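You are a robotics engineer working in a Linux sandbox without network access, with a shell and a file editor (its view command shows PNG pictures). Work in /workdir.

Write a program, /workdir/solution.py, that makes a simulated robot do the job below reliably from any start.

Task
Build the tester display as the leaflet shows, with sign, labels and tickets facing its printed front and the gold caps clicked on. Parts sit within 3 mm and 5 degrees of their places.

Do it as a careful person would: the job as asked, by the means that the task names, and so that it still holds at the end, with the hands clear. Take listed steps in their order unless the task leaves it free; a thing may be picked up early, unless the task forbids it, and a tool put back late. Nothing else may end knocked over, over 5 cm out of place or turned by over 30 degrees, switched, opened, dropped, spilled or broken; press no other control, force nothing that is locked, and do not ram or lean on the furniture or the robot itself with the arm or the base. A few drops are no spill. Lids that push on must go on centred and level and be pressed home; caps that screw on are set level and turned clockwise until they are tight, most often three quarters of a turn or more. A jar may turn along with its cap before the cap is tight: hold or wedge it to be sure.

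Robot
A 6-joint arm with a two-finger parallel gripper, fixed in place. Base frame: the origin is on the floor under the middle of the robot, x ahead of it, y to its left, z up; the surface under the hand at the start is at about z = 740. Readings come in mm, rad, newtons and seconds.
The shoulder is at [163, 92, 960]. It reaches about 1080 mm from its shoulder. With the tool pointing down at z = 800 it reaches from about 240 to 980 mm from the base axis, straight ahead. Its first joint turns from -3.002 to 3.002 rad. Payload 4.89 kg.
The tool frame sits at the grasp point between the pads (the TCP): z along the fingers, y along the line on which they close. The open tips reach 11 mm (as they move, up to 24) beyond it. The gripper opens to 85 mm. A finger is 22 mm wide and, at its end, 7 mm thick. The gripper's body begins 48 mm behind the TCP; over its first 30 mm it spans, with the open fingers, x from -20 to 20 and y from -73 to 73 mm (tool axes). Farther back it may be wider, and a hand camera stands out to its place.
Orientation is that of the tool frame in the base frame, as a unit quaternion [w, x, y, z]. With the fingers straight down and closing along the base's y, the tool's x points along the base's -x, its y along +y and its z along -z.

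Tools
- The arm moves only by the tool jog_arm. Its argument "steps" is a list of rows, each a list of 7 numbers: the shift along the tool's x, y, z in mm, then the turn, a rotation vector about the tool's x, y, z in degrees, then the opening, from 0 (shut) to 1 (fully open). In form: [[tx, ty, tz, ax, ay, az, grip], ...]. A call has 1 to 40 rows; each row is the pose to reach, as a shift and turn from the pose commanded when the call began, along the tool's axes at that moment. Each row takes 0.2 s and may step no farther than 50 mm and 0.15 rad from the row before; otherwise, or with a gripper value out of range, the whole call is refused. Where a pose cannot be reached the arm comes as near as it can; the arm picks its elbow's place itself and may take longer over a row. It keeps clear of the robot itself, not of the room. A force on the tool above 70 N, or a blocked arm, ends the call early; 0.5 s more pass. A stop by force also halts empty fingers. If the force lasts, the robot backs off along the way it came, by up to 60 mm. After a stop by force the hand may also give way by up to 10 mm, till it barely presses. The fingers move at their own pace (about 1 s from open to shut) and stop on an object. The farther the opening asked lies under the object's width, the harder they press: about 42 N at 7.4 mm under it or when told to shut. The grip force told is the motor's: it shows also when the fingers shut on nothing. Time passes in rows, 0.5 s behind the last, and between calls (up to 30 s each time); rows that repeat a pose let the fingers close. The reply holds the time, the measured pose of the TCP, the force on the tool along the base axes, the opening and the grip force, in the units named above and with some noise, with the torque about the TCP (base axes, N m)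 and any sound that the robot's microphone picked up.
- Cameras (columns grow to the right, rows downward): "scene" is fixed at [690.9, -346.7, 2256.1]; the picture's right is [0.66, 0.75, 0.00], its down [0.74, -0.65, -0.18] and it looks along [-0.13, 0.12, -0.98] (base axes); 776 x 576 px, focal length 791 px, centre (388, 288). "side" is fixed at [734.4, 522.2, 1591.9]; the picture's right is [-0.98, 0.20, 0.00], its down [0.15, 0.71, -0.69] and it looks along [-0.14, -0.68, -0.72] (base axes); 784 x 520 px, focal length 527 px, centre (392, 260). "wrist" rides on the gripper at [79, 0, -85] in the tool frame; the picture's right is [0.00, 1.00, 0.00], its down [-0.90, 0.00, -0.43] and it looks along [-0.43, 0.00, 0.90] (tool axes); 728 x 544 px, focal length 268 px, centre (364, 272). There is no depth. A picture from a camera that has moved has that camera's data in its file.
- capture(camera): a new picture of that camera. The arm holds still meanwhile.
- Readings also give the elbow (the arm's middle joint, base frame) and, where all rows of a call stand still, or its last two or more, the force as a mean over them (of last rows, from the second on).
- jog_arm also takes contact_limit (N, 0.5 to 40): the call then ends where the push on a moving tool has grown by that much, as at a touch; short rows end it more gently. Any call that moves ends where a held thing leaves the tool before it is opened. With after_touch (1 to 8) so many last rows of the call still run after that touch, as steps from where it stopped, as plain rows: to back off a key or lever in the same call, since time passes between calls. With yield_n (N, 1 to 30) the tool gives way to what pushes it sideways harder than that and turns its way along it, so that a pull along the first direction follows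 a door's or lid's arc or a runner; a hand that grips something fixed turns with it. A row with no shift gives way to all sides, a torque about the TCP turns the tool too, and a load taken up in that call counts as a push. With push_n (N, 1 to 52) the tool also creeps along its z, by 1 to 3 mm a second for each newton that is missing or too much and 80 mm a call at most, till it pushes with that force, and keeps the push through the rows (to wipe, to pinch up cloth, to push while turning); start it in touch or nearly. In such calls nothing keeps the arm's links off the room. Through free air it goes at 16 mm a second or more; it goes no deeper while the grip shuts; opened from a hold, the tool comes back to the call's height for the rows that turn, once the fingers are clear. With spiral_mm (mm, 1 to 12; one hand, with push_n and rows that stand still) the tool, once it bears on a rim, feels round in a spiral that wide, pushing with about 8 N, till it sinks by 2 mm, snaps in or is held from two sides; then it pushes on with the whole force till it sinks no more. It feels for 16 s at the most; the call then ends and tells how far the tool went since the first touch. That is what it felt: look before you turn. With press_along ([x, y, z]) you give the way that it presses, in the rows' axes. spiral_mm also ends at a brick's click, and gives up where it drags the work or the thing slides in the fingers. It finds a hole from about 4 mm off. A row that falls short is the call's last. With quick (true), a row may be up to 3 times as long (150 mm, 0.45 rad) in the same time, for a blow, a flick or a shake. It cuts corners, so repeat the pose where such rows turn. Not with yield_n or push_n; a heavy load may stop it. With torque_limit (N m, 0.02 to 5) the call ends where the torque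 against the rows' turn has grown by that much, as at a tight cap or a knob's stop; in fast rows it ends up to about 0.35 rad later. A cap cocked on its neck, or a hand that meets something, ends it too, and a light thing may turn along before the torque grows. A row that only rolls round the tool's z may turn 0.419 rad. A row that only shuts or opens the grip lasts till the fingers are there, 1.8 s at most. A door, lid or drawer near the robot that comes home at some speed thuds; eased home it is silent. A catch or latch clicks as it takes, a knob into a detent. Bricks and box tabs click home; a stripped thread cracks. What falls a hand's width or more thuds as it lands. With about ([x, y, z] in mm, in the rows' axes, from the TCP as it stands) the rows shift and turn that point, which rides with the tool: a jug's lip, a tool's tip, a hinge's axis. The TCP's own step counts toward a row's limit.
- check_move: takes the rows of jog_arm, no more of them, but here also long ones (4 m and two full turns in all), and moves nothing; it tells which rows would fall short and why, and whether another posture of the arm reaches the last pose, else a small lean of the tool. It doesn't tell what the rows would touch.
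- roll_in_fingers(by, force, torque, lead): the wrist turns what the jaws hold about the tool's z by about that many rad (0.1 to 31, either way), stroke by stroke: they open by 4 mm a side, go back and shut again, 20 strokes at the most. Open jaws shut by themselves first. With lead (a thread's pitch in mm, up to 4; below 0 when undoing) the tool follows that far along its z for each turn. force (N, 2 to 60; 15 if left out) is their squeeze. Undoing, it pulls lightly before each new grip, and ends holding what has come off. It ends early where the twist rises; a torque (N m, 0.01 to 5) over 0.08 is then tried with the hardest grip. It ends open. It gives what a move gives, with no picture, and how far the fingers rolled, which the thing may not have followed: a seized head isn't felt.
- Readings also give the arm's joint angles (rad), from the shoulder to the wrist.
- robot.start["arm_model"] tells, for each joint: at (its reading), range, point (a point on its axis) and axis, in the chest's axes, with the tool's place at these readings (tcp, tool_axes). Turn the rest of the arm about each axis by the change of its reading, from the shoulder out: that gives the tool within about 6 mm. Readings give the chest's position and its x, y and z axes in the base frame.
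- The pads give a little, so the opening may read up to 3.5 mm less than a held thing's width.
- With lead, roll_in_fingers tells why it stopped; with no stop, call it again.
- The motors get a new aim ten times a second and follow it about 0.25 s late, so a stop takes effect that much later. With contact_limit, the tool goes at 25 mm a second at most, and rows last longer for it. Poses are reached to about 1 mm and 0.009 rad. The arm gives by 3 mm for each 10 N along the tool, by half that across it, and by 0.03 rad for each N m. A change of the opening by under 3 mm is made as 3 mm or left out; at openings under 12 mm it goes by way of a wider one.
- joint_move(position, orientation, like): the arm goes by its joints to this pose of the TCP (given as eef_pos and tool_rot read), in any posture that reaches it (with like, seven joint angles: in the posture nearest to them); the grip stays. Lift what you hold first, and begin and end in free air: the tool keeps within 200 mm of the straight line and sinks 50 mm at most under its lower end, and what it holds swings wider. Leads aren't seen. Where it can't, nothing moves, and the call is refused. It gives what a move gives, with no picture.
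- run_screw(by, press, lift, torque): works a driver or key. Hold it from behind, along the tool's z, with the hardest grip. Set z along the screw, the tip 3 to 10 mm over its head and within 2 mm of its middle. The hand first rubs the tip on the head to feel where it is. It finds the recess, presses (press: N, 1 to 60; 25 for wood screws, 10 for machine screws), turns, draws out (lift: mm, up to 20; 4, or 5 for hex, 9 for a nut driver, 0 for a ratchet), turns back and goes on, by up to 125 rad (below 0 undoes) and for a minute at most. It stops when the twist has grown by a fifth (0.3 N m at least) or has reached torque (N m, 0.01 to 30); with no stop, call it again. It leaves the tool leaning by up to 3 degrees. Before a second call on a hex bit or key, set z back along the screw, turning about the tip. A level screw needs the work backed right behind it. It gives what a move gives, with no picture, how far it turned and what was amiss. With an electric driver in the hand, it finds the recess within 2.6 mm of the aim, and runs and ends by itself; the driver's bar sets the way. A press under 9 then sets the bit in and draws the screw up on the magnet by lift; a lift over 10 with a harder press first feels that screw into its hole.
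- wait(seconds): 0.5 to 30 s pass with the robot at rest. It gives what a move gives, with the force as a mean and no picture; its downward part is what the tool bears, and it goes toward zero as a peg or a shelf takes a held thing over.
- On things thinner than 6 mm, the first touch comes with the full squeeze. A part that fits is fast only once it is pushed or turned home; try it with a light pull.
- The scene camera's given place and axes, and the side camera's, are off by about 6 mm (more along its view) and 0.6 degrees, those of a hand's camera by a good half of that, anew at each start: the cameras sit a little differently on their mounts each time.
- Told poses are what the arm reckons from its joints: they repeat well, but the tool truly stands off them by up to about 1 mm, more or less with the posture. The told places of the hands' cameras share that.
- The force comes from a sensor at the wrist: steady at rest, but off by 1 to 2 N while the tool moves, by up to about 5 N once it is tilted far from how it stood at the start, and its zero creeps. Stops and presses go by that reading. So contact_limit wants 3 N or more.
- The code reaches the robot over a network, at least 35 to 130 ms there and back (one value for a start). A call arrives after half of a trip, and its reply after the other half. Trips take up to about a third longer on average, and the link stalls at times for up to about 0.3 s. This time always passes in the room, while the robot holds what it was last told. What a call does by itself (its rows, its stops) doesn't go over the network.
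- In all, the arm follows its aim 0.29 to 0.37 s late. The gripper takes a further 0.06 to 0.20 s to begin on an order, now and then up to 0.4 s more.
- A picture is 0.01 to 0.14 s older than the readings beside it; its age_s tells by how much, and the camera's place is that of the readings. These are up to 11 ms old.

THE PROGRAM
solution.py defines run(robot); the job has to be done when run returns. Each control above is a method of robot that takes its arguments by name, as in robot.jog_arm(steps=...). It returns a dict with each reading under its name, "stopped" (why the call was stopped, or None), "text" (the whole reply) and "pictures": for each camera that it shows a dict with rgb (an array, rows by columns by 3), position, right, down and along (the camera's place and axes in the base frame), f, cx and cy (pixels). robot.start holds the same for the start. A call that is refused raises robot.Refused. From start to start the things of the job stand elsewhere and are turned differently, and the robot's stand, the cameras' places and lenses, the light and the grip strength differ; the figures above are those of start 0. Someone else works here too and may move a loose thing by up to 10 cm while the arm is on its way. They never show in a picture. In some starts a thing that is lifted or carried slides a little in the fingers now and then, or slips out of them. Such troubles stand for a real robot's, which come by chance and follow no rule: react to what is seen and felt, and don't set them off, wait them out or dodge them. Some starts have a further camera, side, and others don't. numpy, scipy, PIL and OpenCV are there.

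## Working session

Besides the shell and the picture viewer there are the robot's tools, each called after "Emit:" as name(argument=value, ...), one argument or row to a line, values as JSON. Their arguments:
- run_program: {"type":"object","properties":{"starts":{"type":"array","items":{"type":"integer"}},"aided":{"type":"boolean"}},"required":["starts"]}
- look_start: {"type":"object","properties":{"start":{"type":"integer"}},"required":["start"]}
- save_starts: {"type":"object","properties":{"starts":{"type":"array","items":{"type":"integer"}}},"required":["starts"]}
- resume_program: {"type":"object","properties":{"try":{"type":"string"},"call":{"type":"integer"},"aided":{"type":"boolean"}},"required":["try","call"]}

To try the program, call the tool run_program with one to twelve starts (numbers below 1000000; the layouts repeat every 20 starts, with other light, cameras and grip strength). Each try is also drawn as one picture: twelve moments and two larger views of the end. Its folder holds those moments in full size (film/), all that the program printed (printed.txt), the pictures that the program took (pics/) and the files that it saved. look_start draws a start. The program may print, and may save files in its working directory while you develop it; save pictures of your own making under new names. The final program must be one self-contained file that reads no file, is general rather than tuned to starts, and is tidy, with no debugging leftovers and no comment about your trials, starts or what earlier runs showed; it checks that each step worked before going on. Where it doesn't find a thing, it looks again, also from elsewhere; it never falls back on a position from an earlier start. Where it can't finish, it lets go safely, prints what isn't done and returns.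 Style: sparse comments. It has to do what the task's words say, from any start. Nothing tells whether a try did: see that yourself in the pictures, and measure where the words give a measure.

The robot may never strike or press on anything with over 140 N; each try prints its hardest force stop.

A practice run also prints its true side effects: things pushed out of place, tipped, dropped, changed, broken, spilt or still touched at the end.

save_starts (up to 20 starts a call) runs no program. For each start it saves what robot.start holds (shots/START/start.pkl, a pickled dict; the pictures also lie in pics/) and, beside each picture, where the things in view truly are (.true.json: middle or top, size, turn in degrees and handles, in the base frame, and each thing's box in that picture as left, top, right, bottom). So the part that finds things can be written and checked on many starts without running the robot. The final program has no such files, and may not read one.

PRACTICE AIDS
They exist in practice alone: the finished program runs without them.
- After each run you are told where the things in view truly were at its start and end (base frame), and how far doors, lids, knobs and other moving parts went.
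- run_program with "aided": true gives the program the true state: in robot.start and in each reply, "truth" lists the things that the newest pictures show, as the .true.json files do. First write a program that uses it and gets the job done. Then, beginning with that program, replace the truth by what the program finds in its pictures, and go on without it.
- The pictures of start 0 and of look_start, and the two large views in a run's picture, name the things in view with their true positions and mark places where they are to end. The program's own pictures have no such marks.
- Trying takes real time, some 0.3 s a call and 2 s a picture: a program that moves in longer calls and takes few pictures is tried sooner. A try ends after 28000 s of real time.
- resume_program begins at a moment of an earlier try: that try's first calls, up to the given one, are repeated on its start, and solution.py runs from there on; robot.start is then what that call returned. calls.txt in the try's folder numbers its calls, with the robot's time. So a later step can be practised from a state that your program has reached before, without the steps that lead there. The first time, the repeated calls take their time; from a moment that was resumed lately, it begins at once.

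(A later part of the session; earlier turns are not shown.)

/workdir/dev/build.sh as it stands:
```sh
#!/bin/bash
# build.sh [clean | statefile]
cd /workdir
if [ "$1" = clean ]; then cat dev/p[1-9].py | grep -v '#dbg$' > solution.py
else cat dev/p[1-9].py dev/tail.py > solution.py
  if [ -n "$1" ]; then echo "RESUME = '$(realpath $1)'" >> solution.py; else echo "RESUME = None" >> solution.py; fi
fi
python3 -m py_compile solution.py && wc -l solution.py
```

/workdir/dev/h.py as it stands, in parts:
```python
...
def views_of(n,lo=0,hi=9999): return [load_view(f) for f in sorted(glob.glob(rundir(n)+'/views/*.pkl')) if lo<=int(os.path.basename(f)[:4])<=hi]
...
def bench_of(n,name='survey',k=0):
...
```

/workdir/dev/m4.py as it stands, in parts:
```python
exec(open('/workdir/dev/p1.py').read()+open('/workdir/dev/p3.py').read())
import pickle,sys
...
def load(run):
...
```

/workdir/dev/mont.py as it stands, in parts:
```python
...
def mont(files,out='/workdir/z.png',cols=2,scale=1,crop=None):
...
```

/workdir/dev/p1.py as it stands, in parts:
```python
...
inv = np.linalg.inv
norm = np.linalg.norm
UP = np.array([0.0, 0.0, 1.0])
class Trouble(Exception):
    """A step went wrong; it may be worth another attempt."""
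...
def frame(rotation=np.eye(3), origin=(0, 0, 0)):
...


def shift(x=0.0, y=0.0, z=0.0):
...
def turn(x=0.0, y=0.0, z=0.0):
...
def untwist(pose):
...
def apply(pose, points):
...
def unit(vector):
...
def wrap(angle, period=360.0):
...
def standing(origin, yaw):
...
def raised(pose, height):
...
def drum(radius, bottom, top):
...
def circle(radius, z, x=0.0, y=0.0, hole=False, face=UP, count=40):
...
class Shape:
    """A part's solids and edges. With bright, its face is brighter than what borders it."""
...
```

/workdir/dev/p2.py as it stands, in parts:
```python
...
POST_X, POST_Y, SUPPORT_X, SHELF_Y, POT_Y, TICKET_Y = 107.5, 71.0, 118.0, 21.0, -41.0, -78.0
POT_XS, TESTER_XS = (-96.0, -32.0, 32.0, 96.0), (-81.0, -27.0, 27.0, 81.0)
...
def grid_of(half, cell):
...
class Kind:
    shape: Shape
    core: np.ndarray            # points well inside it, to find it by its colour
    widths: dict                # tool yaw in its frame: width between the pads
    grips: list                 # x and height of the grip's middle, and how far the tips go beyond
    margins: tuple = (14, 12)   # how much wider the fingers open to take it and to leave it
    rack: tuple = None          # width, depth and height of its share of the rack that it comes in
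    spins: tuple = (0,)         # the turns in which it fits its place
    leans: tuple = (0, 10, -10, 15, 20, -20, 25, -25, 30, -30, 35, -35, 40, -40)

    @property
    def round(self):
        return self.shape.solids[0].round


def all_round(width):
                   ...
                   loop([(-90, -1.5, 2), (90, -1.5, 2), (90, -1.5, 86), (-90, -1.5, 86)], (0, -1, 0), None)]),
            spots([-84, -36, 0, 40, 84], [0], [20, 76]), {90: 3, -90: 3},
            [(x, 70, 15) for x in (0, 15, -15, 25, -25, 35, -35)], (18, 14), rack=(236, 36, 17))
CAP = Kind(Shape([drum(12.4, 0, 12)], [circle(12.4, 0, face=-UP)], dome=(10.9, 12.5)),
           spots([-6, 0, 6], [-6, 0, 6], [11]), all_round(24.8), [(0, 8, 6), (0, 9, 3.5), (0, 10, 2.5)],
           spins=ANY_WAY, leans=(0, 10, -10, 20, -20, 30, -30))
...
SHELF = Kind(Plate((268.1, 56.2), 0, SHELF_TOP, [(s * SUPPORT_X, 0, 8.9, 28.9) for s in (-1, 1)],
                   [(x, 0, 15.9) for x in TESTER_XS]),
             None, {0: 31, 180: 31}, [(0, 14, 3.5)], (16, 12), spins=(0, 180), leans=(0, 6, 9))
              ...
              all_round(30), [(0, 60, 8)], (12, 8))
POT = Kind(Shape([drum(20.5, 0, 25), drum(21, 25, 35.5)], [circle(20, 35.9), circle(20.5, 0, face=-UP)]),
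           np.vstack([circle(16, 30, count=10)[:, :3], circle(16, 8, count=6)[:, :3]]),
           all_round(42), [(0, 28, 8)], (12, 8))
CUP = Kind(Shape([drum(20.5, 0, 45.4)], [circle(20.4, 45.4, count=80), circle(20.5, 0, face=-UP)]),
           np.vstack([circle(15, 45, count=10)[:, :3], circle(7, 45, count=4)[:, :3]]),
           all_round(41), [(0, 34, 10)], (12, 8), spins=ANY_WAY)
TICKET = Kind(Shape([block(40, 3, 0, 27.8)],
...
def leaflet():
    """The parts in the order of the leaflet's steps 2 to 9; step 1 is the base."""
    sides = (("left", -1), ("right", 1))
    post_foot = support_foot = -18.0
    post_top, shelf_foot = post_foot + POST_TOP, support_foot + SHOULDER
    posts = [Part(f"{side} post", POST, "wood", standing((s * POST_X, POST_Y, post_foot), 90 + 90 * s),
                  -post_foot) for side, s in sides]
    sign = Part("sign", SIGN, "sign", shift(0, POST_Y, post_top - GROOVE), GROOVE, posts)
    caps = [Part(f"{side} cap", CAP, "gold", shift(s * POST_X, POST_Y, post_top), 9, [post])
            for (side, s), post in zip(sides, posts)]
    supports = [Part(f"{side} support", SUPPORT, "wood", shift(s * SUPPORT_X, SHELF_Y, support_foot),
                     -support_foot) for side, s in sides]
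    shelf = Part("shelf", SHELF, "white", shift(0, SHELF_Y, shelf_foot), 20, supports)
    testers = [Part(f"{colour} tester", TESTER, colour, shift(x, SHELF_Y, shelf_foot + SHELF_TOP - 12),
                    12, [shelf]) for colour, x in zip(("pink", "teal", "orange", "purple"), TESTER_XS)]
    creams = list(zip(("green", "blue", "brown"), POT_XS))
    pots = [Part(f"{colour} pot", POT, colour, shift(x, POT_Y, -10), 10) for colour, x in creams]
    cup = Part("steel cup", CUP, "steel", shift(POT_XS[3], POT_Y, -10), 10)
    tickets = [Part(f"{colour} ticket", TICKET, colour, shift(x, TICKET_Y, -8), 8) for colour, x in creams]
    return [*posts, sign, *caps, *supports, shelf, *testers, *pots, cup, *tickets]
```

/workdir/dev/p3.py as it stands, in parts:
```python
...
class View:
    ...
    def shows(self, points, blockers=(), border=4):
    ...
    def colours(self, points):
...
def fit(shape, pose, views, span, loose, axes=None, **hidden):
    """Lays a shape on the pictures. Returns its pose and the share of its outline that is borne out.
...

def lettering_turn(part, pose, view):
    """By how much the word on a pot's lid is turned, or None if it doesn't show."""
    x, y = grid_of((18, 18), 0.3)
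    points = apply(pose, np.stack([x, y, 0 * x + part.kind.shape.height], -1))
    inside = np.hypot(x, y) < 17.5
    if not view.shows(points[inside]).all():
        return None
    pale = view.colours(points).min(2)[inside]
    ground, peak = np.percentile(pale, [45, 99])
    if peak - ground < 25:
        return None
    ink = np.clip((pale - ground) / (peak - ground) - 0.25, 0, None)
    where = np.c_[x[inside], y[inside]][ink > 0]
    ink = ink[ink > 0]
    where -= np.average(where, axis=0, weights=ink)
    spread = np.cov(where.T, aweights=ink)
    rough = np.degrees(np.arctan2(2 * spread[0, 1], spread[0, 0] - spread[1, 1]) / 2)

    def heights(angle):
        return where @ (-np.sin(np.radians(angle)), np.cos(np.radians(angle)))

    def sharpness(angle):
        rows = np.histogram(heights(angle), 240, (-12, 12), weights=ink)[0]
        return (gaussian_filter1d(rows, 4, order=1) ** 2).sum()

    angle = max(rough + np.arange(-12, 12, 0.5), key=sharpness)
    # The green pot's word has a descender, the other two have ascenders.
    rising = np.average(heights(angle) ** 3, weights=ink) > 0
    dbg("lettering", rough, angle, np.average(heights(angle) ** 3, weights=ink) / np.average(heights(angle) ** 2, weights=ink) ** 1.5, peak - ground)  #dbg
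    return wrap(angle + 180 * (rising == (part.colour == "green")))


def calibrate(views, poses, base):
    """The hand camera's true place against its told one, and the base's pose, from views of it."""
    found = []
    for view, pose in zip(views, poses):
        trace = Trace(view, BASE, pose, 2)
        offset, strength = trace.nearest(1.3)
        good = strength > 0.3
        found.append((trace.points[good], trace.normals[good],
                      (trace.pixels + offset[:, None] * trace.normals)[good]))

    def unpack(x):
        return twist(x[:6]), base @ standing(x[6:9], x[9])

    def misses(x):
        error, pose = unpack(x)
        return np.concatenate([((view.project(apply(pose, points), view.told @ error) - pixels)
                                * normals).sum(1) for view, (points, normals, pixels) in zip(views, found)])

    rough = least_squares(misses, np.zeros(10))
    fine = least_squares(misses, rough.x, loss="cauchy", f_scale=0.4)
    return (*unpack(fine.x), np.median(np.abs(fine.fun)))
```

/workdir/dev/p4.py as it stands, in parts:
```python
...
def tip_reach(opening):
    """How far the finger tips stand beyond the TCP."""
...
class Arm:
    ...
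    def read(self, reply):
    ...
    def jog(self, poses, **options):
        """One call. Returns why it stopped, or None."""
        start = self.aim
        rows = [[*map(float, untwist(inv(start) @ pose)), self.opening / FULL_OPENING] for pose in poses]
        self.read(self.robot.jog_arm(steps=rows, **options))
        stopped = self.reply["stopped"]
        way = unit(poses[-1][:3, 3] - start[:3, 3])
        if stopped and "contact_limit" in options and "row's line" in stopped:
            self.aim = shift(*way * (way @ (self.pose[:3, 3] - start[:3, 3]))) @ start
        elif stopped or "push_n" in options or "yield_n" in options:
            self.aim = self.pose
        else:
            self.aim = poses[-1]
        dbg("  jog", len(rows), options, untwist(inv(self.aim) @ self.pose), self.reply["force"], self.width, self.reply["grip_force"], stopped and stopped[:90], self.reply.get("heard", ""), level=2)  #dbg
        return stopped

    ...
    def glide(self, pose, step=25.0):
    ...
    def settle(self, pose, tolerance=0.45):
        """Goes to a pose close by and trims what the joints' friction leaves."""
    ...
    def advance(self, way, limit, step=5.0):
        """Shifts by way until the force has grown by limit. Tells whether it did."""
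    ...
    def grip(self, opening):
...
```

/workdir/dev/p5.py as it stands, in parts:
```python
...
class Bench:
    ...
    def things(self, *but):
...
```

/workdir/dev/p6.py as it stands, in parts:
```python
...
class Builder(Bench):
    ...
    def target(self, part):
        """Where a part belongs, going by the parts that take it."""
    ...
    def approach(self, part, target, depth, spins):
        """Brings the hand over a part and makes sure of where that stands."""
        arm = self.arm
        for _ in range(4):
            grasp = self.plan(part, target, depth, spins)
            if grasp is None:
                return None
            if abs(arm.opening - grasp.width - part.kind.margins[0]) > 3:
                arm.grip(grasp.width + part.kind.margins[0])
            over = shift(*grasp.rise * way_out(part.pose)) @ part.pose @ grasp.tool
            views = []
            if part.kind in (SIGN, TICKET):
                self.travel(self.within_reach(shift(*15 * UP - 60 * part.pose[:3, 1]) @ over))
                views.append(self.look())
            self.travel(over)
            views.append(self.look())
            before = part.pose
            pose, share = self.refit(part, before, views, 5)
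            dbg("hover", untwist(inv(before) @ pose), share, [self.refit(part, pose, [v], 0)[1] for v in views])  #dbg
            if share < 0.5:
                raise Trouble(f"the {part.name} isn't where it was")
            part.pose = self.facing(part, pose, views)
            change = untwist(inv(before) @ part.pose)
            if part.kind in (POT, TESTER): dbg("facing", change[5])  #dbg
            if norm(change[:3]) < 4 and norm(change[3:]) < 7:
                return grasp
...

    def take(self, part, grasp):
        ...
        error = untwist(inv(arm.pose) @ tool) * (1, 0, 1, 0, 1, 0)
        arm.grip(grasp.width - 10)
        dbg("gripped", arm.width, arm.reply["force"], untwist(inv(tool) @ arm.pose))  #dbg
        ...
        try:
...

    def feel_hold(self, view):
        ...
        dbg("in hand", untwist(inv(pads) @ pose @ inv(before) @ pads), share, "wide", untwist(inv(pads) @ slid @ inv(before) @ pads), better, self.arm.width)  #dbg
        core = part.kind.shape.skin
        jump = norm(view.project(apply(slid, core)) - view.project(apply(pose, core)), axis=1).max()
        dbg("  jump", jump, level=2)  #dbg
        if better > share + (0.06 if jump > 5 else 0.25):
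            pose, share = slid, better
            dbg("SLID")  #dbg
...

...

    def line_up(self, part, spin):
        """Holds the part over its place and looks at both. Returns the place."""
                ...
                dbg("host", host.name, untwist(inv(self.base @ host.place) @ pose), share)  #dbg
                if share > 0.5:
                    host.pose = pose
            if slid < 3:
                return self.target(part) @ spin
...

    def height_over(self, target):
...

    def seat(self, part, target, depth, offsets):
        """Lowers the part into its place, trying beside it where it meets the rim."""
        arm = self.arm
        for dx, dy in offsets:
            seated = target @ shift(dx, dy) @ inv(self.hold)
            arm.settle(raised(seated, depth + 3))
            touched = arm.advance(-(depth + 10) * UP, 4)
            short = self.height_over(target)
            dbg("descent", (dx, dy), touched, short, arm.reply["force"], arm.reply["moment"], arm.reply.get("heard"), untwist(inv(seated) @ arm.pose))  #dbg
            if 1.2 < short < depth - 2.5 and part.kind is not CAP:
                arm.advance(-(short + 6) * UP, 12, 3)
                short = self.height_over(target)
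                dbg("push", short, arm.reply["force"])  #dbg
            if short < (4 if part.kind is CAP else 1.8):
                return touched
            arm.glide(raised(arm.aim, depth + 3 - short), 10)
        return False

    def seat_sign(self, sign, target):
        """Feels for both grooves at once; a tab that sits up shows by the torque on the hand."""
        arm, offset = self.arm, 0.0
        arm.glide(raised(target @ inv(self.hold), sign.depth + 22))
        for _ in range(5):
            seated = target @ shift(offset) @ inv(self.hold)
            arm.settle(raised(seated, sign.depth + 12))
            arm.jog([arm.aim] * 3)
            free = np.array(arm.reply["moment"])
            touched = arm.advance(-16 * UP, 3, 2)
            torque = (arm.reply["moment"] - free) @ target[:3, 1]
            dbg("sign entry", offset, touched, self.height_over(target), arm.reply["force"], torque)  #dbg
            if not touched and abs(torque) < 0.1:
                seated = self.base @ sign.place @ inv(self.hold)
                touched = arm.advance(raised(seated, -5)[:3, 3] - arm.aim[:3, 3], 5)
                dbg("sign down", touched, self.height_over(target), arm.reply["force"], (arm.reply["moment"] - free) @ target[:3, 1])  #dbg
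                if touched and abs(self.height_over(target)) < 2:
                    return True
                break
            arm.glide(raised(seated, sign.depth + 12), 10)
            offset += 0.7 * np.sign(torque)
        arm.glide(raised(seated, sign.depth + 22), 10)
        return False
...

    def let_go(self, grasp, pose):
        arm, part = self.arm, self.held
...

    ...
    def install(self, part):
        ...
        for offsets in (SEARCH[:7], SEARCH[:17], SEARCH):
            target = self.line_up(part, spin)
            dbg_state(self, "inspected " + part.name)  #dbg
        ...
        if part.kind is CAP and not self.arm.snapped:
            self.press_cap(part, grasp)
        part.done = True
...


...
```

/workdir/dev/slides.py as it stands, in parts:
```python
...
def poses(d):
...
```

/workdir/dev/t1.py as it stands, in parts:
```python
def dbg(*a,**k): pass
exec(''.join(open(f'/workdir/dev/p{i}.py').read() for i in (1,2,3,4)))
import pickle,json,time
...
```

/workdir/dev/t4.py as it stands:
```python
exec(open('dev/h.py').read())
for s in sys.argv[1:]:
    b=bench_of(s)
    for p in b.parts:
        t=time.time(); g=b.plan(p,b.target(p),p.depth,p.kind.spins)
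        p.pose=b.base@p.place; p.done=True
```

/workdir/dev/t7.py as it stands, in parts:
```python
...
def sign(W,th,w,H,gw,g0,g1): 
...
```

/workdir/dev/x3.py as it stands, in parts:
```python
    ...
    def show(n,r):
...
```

View /tmp/a.png

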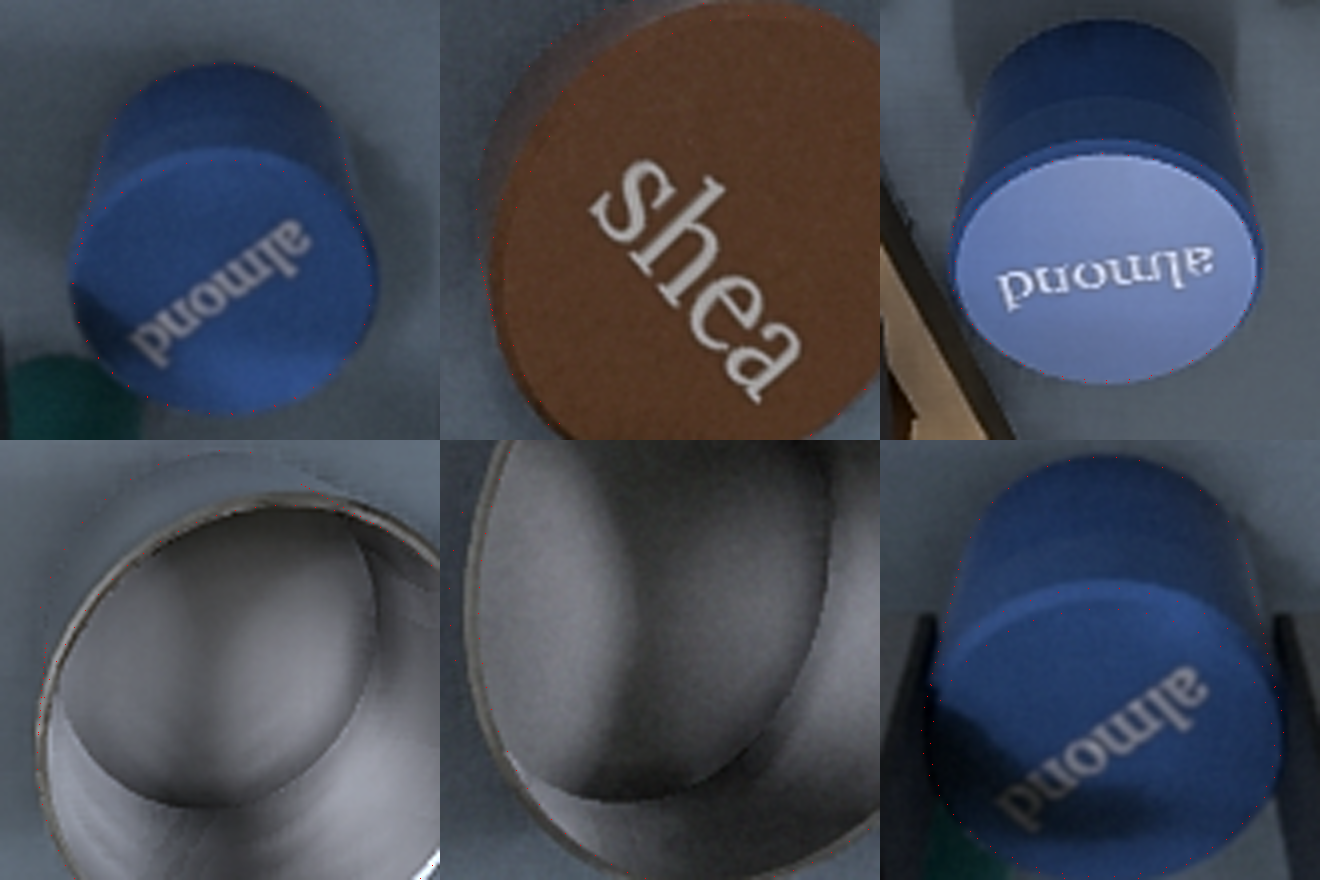

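```bash
cd /workdir && python3 - <<'E'
def sub(f,a,b,n=1):
    s=open(f).read(); assert s.count(a)>=1,(f,a); open(f,'w').write(s.replace(a,b,n))
p2='dev/p2.py'
sub(p2,'''Shape([drum(20.5, 0, 25), drum(21, 25, 35.5)], [circle(20, 35.9), circle(20.5, 0, face=-UP)]),''',
'''Shape([drum(20.6, 1, 24), drum(21.2, 24, 34.7), drum(20, 34.7, 36)],
                 [circle(20, 36), circle(21.2, 34.7), circle(20.3, 0.3, face=-UP)]),''')
sub(p2,'''Shape([drum(20.5, 0, 45.4)], [circle(20.4, 45.4, count=80), circle(20.5, 0, face=-UP)]),''',
'''Shape([drum(20.9, 0, 45)], [circle(20.9, 45), circle(19.6, 45, hole=True), circle(20.9, 0, face=-UP)]),''')
sub(p2,"all_round(41), [(0, 34, 10)]","all_round(41.8), [(0, 34, 10)]")
sub(p2,"shift(x, POT_Y, -10), 10)","shift(x, POT_Y, -8), 8)")
sub(p2,"shift(POT_XS[3], POT_Y, -10), 10)","shift(POT_XS[3], POT_Y, -8), 8)")
E
cat > dev/lids.py <<'E'
exec(open('dev/h.py').read())
D=[]
for d in sorted(glob.glob('/workdir/runs/015_*')):
    run='15/'+d.split('start')[1]; b=bench_of(run,'before_left_post')
    for v in views_of(run):
        v.camera=v.told@b.error
        for t in pickle.load(open(d+f'/truth/{v.n:04d}.pkl','rb')):
            if 'pot' in t['name'] and t['tilt']<1 and t['centre'][2]<790:
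                pose=standing(np.array(t['centre'])-18*UP,t['yaw']); p=b.P[t['name'].split()[0]+' pot']
                dist=norm(v.camera[:3,3]-pose[:3,3])
                if dist<330 and v.shows(apply(pose,circle(18,36)[:,:3]),b.things(p) if v.n<40 else []).all() and unit(v.camera[:3,3]-pose[:3,3])[2]>.6:
                    pose=fit(POT.shape,pose,[v],[0]*6,(2,2,0,0,0,0))[0]
                    D.append((p.colour,run,v.n,round(dist),pose,v))
print(len(D))
E
cat > /tmp/a.py <<'E'
exec(open('dev/lids.py').read())
x,y=grid_of((20,20),0.3); ims=[]
for c in ('green','blue','brown'):
    E=sorted([e for e in D if e[0]==c],key=lambda e:e[3]); E=[E[int(i)] for i in np.linspace(0,len(E)-1,10)]
    for e in E: ims.append(np.uint8(np.clip(e[5].colours(apply(e[4],np.stack([x,y,0*x+36],-1)))[::-1],0,255)))
    print([e[3] for e in E])
mont(ims,'/tmp/a.png',cols=10)
E
python3 /tmp/a.py
```

```text
171
[148, 169, 171, 171, 171, 173, 174, 178, 214, 239]
[143, 162, 171, 171, 171, 176, 177, 208, 274, 329]
[146, 149, 162, 172, 180, 193, 212, 221, 243, 303]
```

View /tmp/a.png

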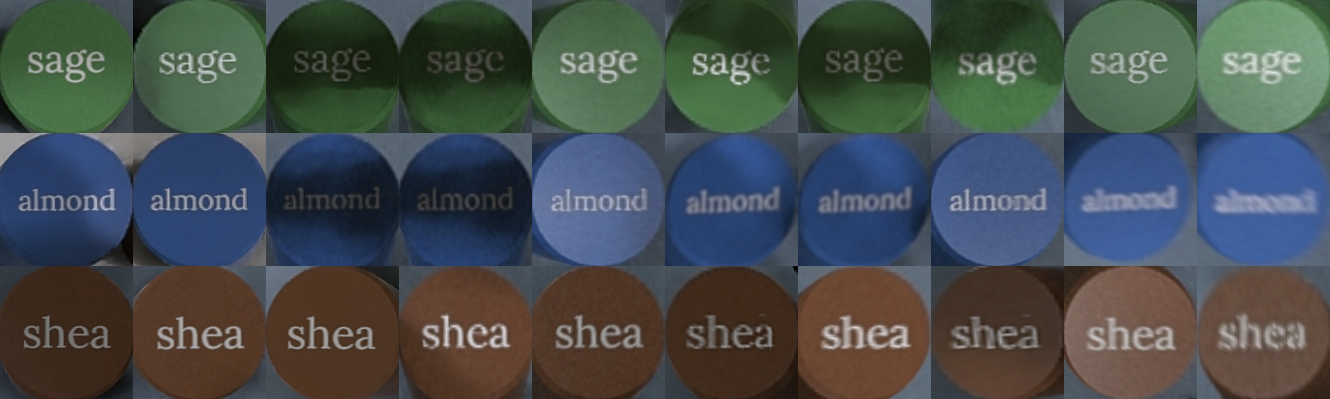

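```bash
cd /workdir && python3 - <<'E'
s=open('dev/p3.py').read()
i,j=s.index("def lettering_turn("),s.index("def calibrate(")
s=s[:i]+'''def lettering_turn(part, pose, view):
    """By how much the word on a pot's lid is turned, or None if it doesn't show."""
    x, y = grid_of((18, 18), 0.3)
    points = apply(pose, np.stack([x, y, 0 * x + part.kind.shape.height], -1))
    inside = np.hypot(x, y) < 17
    if not view.shows(points[inside]).all():
        return None
    rgb = view.colours(points)
    pale = cv2.GaussianBlur(rgb.min(2) / (rgb.max(2) + 5), (0, 0), 0.8)
    pale = cv2.morphologyEx(pale, cv2.MORPH_TOPHAT, np.ones((19, 19)))[inside]
    ground, peak = np.percentile(pale, [50, 99])
    if peak - ground < 0.08:
        return None
    ink = (pale - ground) / (peak - ground) - 0.3
    where, ink = np.c_[x[inside], y[inside]][ink > 0], ink[ink > 0]
    spread = np.cov(where.T, aweights=ink)
    rough = np.degrees(np.arctan2(2 * spread[0, 1], spread[0, 0] - spread[1, 1]) / 2)

    def rows(angle):
        heights = where @ (-np.sin(np.radians(angle)), np.cos(np.radians(angle)))
        return np.histogram(heights, 240, (-12, 12), weights=ink)[0]

    angle = max(rough + np.arange(-12, 12, 0.5), key=lambda a: norm(gaussian_filter1d(rows(a), 4, order=1)))
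    slope = gaussian_filter1d(rows(angle), 4, order=1)
    low = slope[:105].argmax()
    high = 130 + slope[130:].argmin()
    above, below = rows(angle)[high + 9:high + 35].sum(), rows(angle)[max(0, low - 35):max(0, low - 9)].sum()
    dbg("lettering", rough, angle, above, below, peak - ground, level=2)  #dbg
    # The green pot's word has a descender, the other two have ascenders.
    return wrap(angle + 180 * ((above > below) == (part.colour == "green")))


'''+s[j:]
s=s.replace('''    low = slope[:105].argmax()
    high = 130 + slope[130:].argmin()
''','''    low, high = slope.argmax(), slope.argmin()
''')
open('dev/p3.py','w').write(s)
E
cat > /tmp/a.py <<'E'
exec(open('dev/lids.py').read())
rng=np.random.default_rng(0); R={}
def dbg(*a,**k):
    global last; last=a
for c,run,n,dist,pose,v in D:
    a=rng.uniform(-180,180); p=[p for p in leaflet() if p.name==c+' pot'][0]
    r=lettering_turn(p,pose@turn(z=a),v)
    if r is None: print(c,run,n,dist,'none'); continue
    e=wrap(r+a); R.setdefault(c,[]).append((e,max(last[3:5])/(min(last[3:5])+.5)))
    if abs(e)>3: print(c,run,n,dist,round(e,1),np.round(last[1:],2))
for c,r in R.items(): r=np.array(r); print(c,len(r),np.median(r[:,0]),np.percentile(np.abs(r[:,0]),90),np.percentile(r[:,1],[0,10,50]))
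E
python3 /tmp/a.py
```

```text
171
blue 15/7 224 177 3.0 [-18.39 -18.39   0.12  13.54   0.42]
green 65 -0.022266007529481158 0.9687057566180328 [14.44 32.26 61.26]
brown 61 0.07745000065204977 0.5976446232906483 [30.03 41.95 53.04]
blue 45 0.4010993171252437 2.318532690082827 [20.9  27.48 36.11]
```

```bash
cd /workdir
python3 - <<'E'
def sub(f,a,b,n=1):
    s=open(f).read(); assert s.count(a)>=1,(f,a); open(f,'w').write(s.replace(a,b,n))
def between(f,a,b,new):
    s=open(f).read(); i=s.index(a); j=s.index(b,i); open(f,'w').write(s[:i]+new+s[j:])
p2,p3,p4,p5,p6=(f'dev/p{i}.py' for i in (2,3,4,5,6))
sub(p2,"    spins: tuple = (0,) ","    squeeze: float = 10         # how far under its width the fingers are sent\n    spins: tuple = (0,) ")
sub(p2,"all_round(42), [(0, 28, 8)], (12, 8))","all_round(42), [(0, 28, 8)], (12, 8), squeeze=3)")
between(p2,"{90: 3, -90: 3},\n              [(x, 24","\n\n# Hue","{0: 40, 180: 40},\n              [(0, 20, 6)], (12, 8), rack=(84, 36, 11), squeeze=3)")
sub(p6,"arm.grip(grasp.width - 10)","arm.grip(grasp.width - part.kind.squeeze)")
between(p6,"        core = part.kind.shape.skin\n","            pose, share = slid, better","        if share < 0.58 and better > share + 0.18:\n")
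sub(p6,"        if share < 0.5:\n            raise Trouble(f\"the {part.name} isn't in the fingers","        if share < 0.4:\n            raise Trouble(f\"the {part.name} isn't in the fingers")
sub(p6,"def line_up(self, part, spin):","def line_up(self, part, spin, doubt):")
sub(p6,"                if share > 0.5:\n                    host.pose = pose\n            if slid","                host.pose = pose if share > 0.5 and (doubt or host.kind is SHELF) else self.base @ host.place\n            if slid")
between(p6,"    def seat(self","    def let_go(",'''    def seat(self, part, target, depth, offsets):
        """Lowers the part into its place, trying beside it where it meets the rim."""
        arm = self.arm
        for dx, dy in offsets:
            seated = target @ shift(dx, dy) @ inv(self.hold)
            arm.settle(raised(seated, depth + 3))
            touched = arm.advance(-(depth + 10) * UP, 4)
            short = self.height_over(target)
            dbg("descent", (dx, dy), touched, short, arm.reply["force"], arm.reply.get("heard"))  #dbg
            if 1.2 < short < depth - 2.5 and part.kind is not CAP:
                arm.advance(-(short + 6) * UP, 10, 3)
                short = self.height_over(target)
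                dbg("push", short, arm.reply["force"])  #dbg
            if short < min(depth - 3.5, 6):
                return True
            arm.glide(raised(arm.aim, depth + 3 - short), 10)
        return False

    def seat_sign(self, sign, target):
        """Dips one tab into its groove, leans that post aside a little, and swings the other tab in."""
        arm = self.arm

        def tipped(x, z, angle):
            return target @ shift(x, 0, sign.depth + z) @ turn(y=-angle) @ inv(self.hold)

        arm.glide(tipped(0, 30, 0))
        arm.settle(tipped(2.3, 26, 6))
        arm.jog([arm.aim] * 3)
        free = np.array(arm.reply["moment"])
        for pose in (tipped(2.3, 1.7, 6), tipped(-2.5, 1.7, 6), tipped(-1.9, -9, 0), tipped(0, -14, 0)):
            stopped = arm.jog(between(arm.aim, pose, 4, 1), contact_limit=4)
            torque = (arm.reply["moment"] - free) @ target[:3, 1]
            dbg("sign entry", bool(stopped), self.height_over(target), arm.reply["force"], torque)  #dbg
            if stopped or abs(torque) > 0.16:
                break
        else:
            home = raised(self.base @ sign.place @ inv(self.hold), -9)
            touched = arm.advance(home[:3, 3] - arm.aim[:3, 3], 7)
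            dbg("sign down", touched, self.height_over(target), arm.reply["force"], (arm.reply["moment"] - free) @ target[:3, 1])  #dbg
            if self.height_over(target) < 8:
                return True
        arm.glide(raised(arm.aim, sign.depth + 30 - self.height_over(target)), 10)
        return False

    def press_cap(self, cap):
        """Presses a cap home from above with the shut finger tips."""
        arm = self.arm
        arm.grip(0)
        tool = frame(arm.aim[:3, :3])
        edge = np.sign(tool[2, 0].round(1)) * -9
        on_top = shift(*apply(cap.pose, CAP.shape.height * UP) - apply(tool, (edge, 0, tip_reach(0)))) @ tool
        for force in (32, 50):
            arm.settle(raised(on_top, 6))
            arm.advance(-12 * UP, 4, 3)
            arm.jog([arm.aim] * 10, push_n=force, press_along=list(-arm.aim[2, :3]))
            dbg("top press", arm.reply.get("heard"), arm.reply["force"], untwist(inv(on_top) @ arm.pose))  #dbg
            arm.glide(raised(on_top, 12), 10)
            if arm.snapped:
                return
        raise Trouble(f"the {cap.name} doesn't click")

''')
sub(p6,"self.press_cap(part, grasp)","self.press_cap(part)")
sub(p6,"self.line_up(part, spin)","self.line_up(part, spin, len(offsets) > 7)")
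sub(p4,'''        way = unit(poses[-1][:3, 3] - start[:3, 3])
        if stopped and "contact_limit" in options and "row's line" in stopped:''','''        way = unit(poses[-1][:3, 3] - start[:3, 3])
        if stopped and "row's line" in stopped and np.allclose(start[:3, :3], poses[-1][:3, :3]):''')
E
dev/build.sh; python3 dev/t4.py 9/6 | tail -3
```

```text
1543 solution.py
plan green ticket [0 0 0 0] 0.85
plan blue ticket [0 0 0 0] 1.20
plan brown ticket [0 0 0 0] 0.96
```

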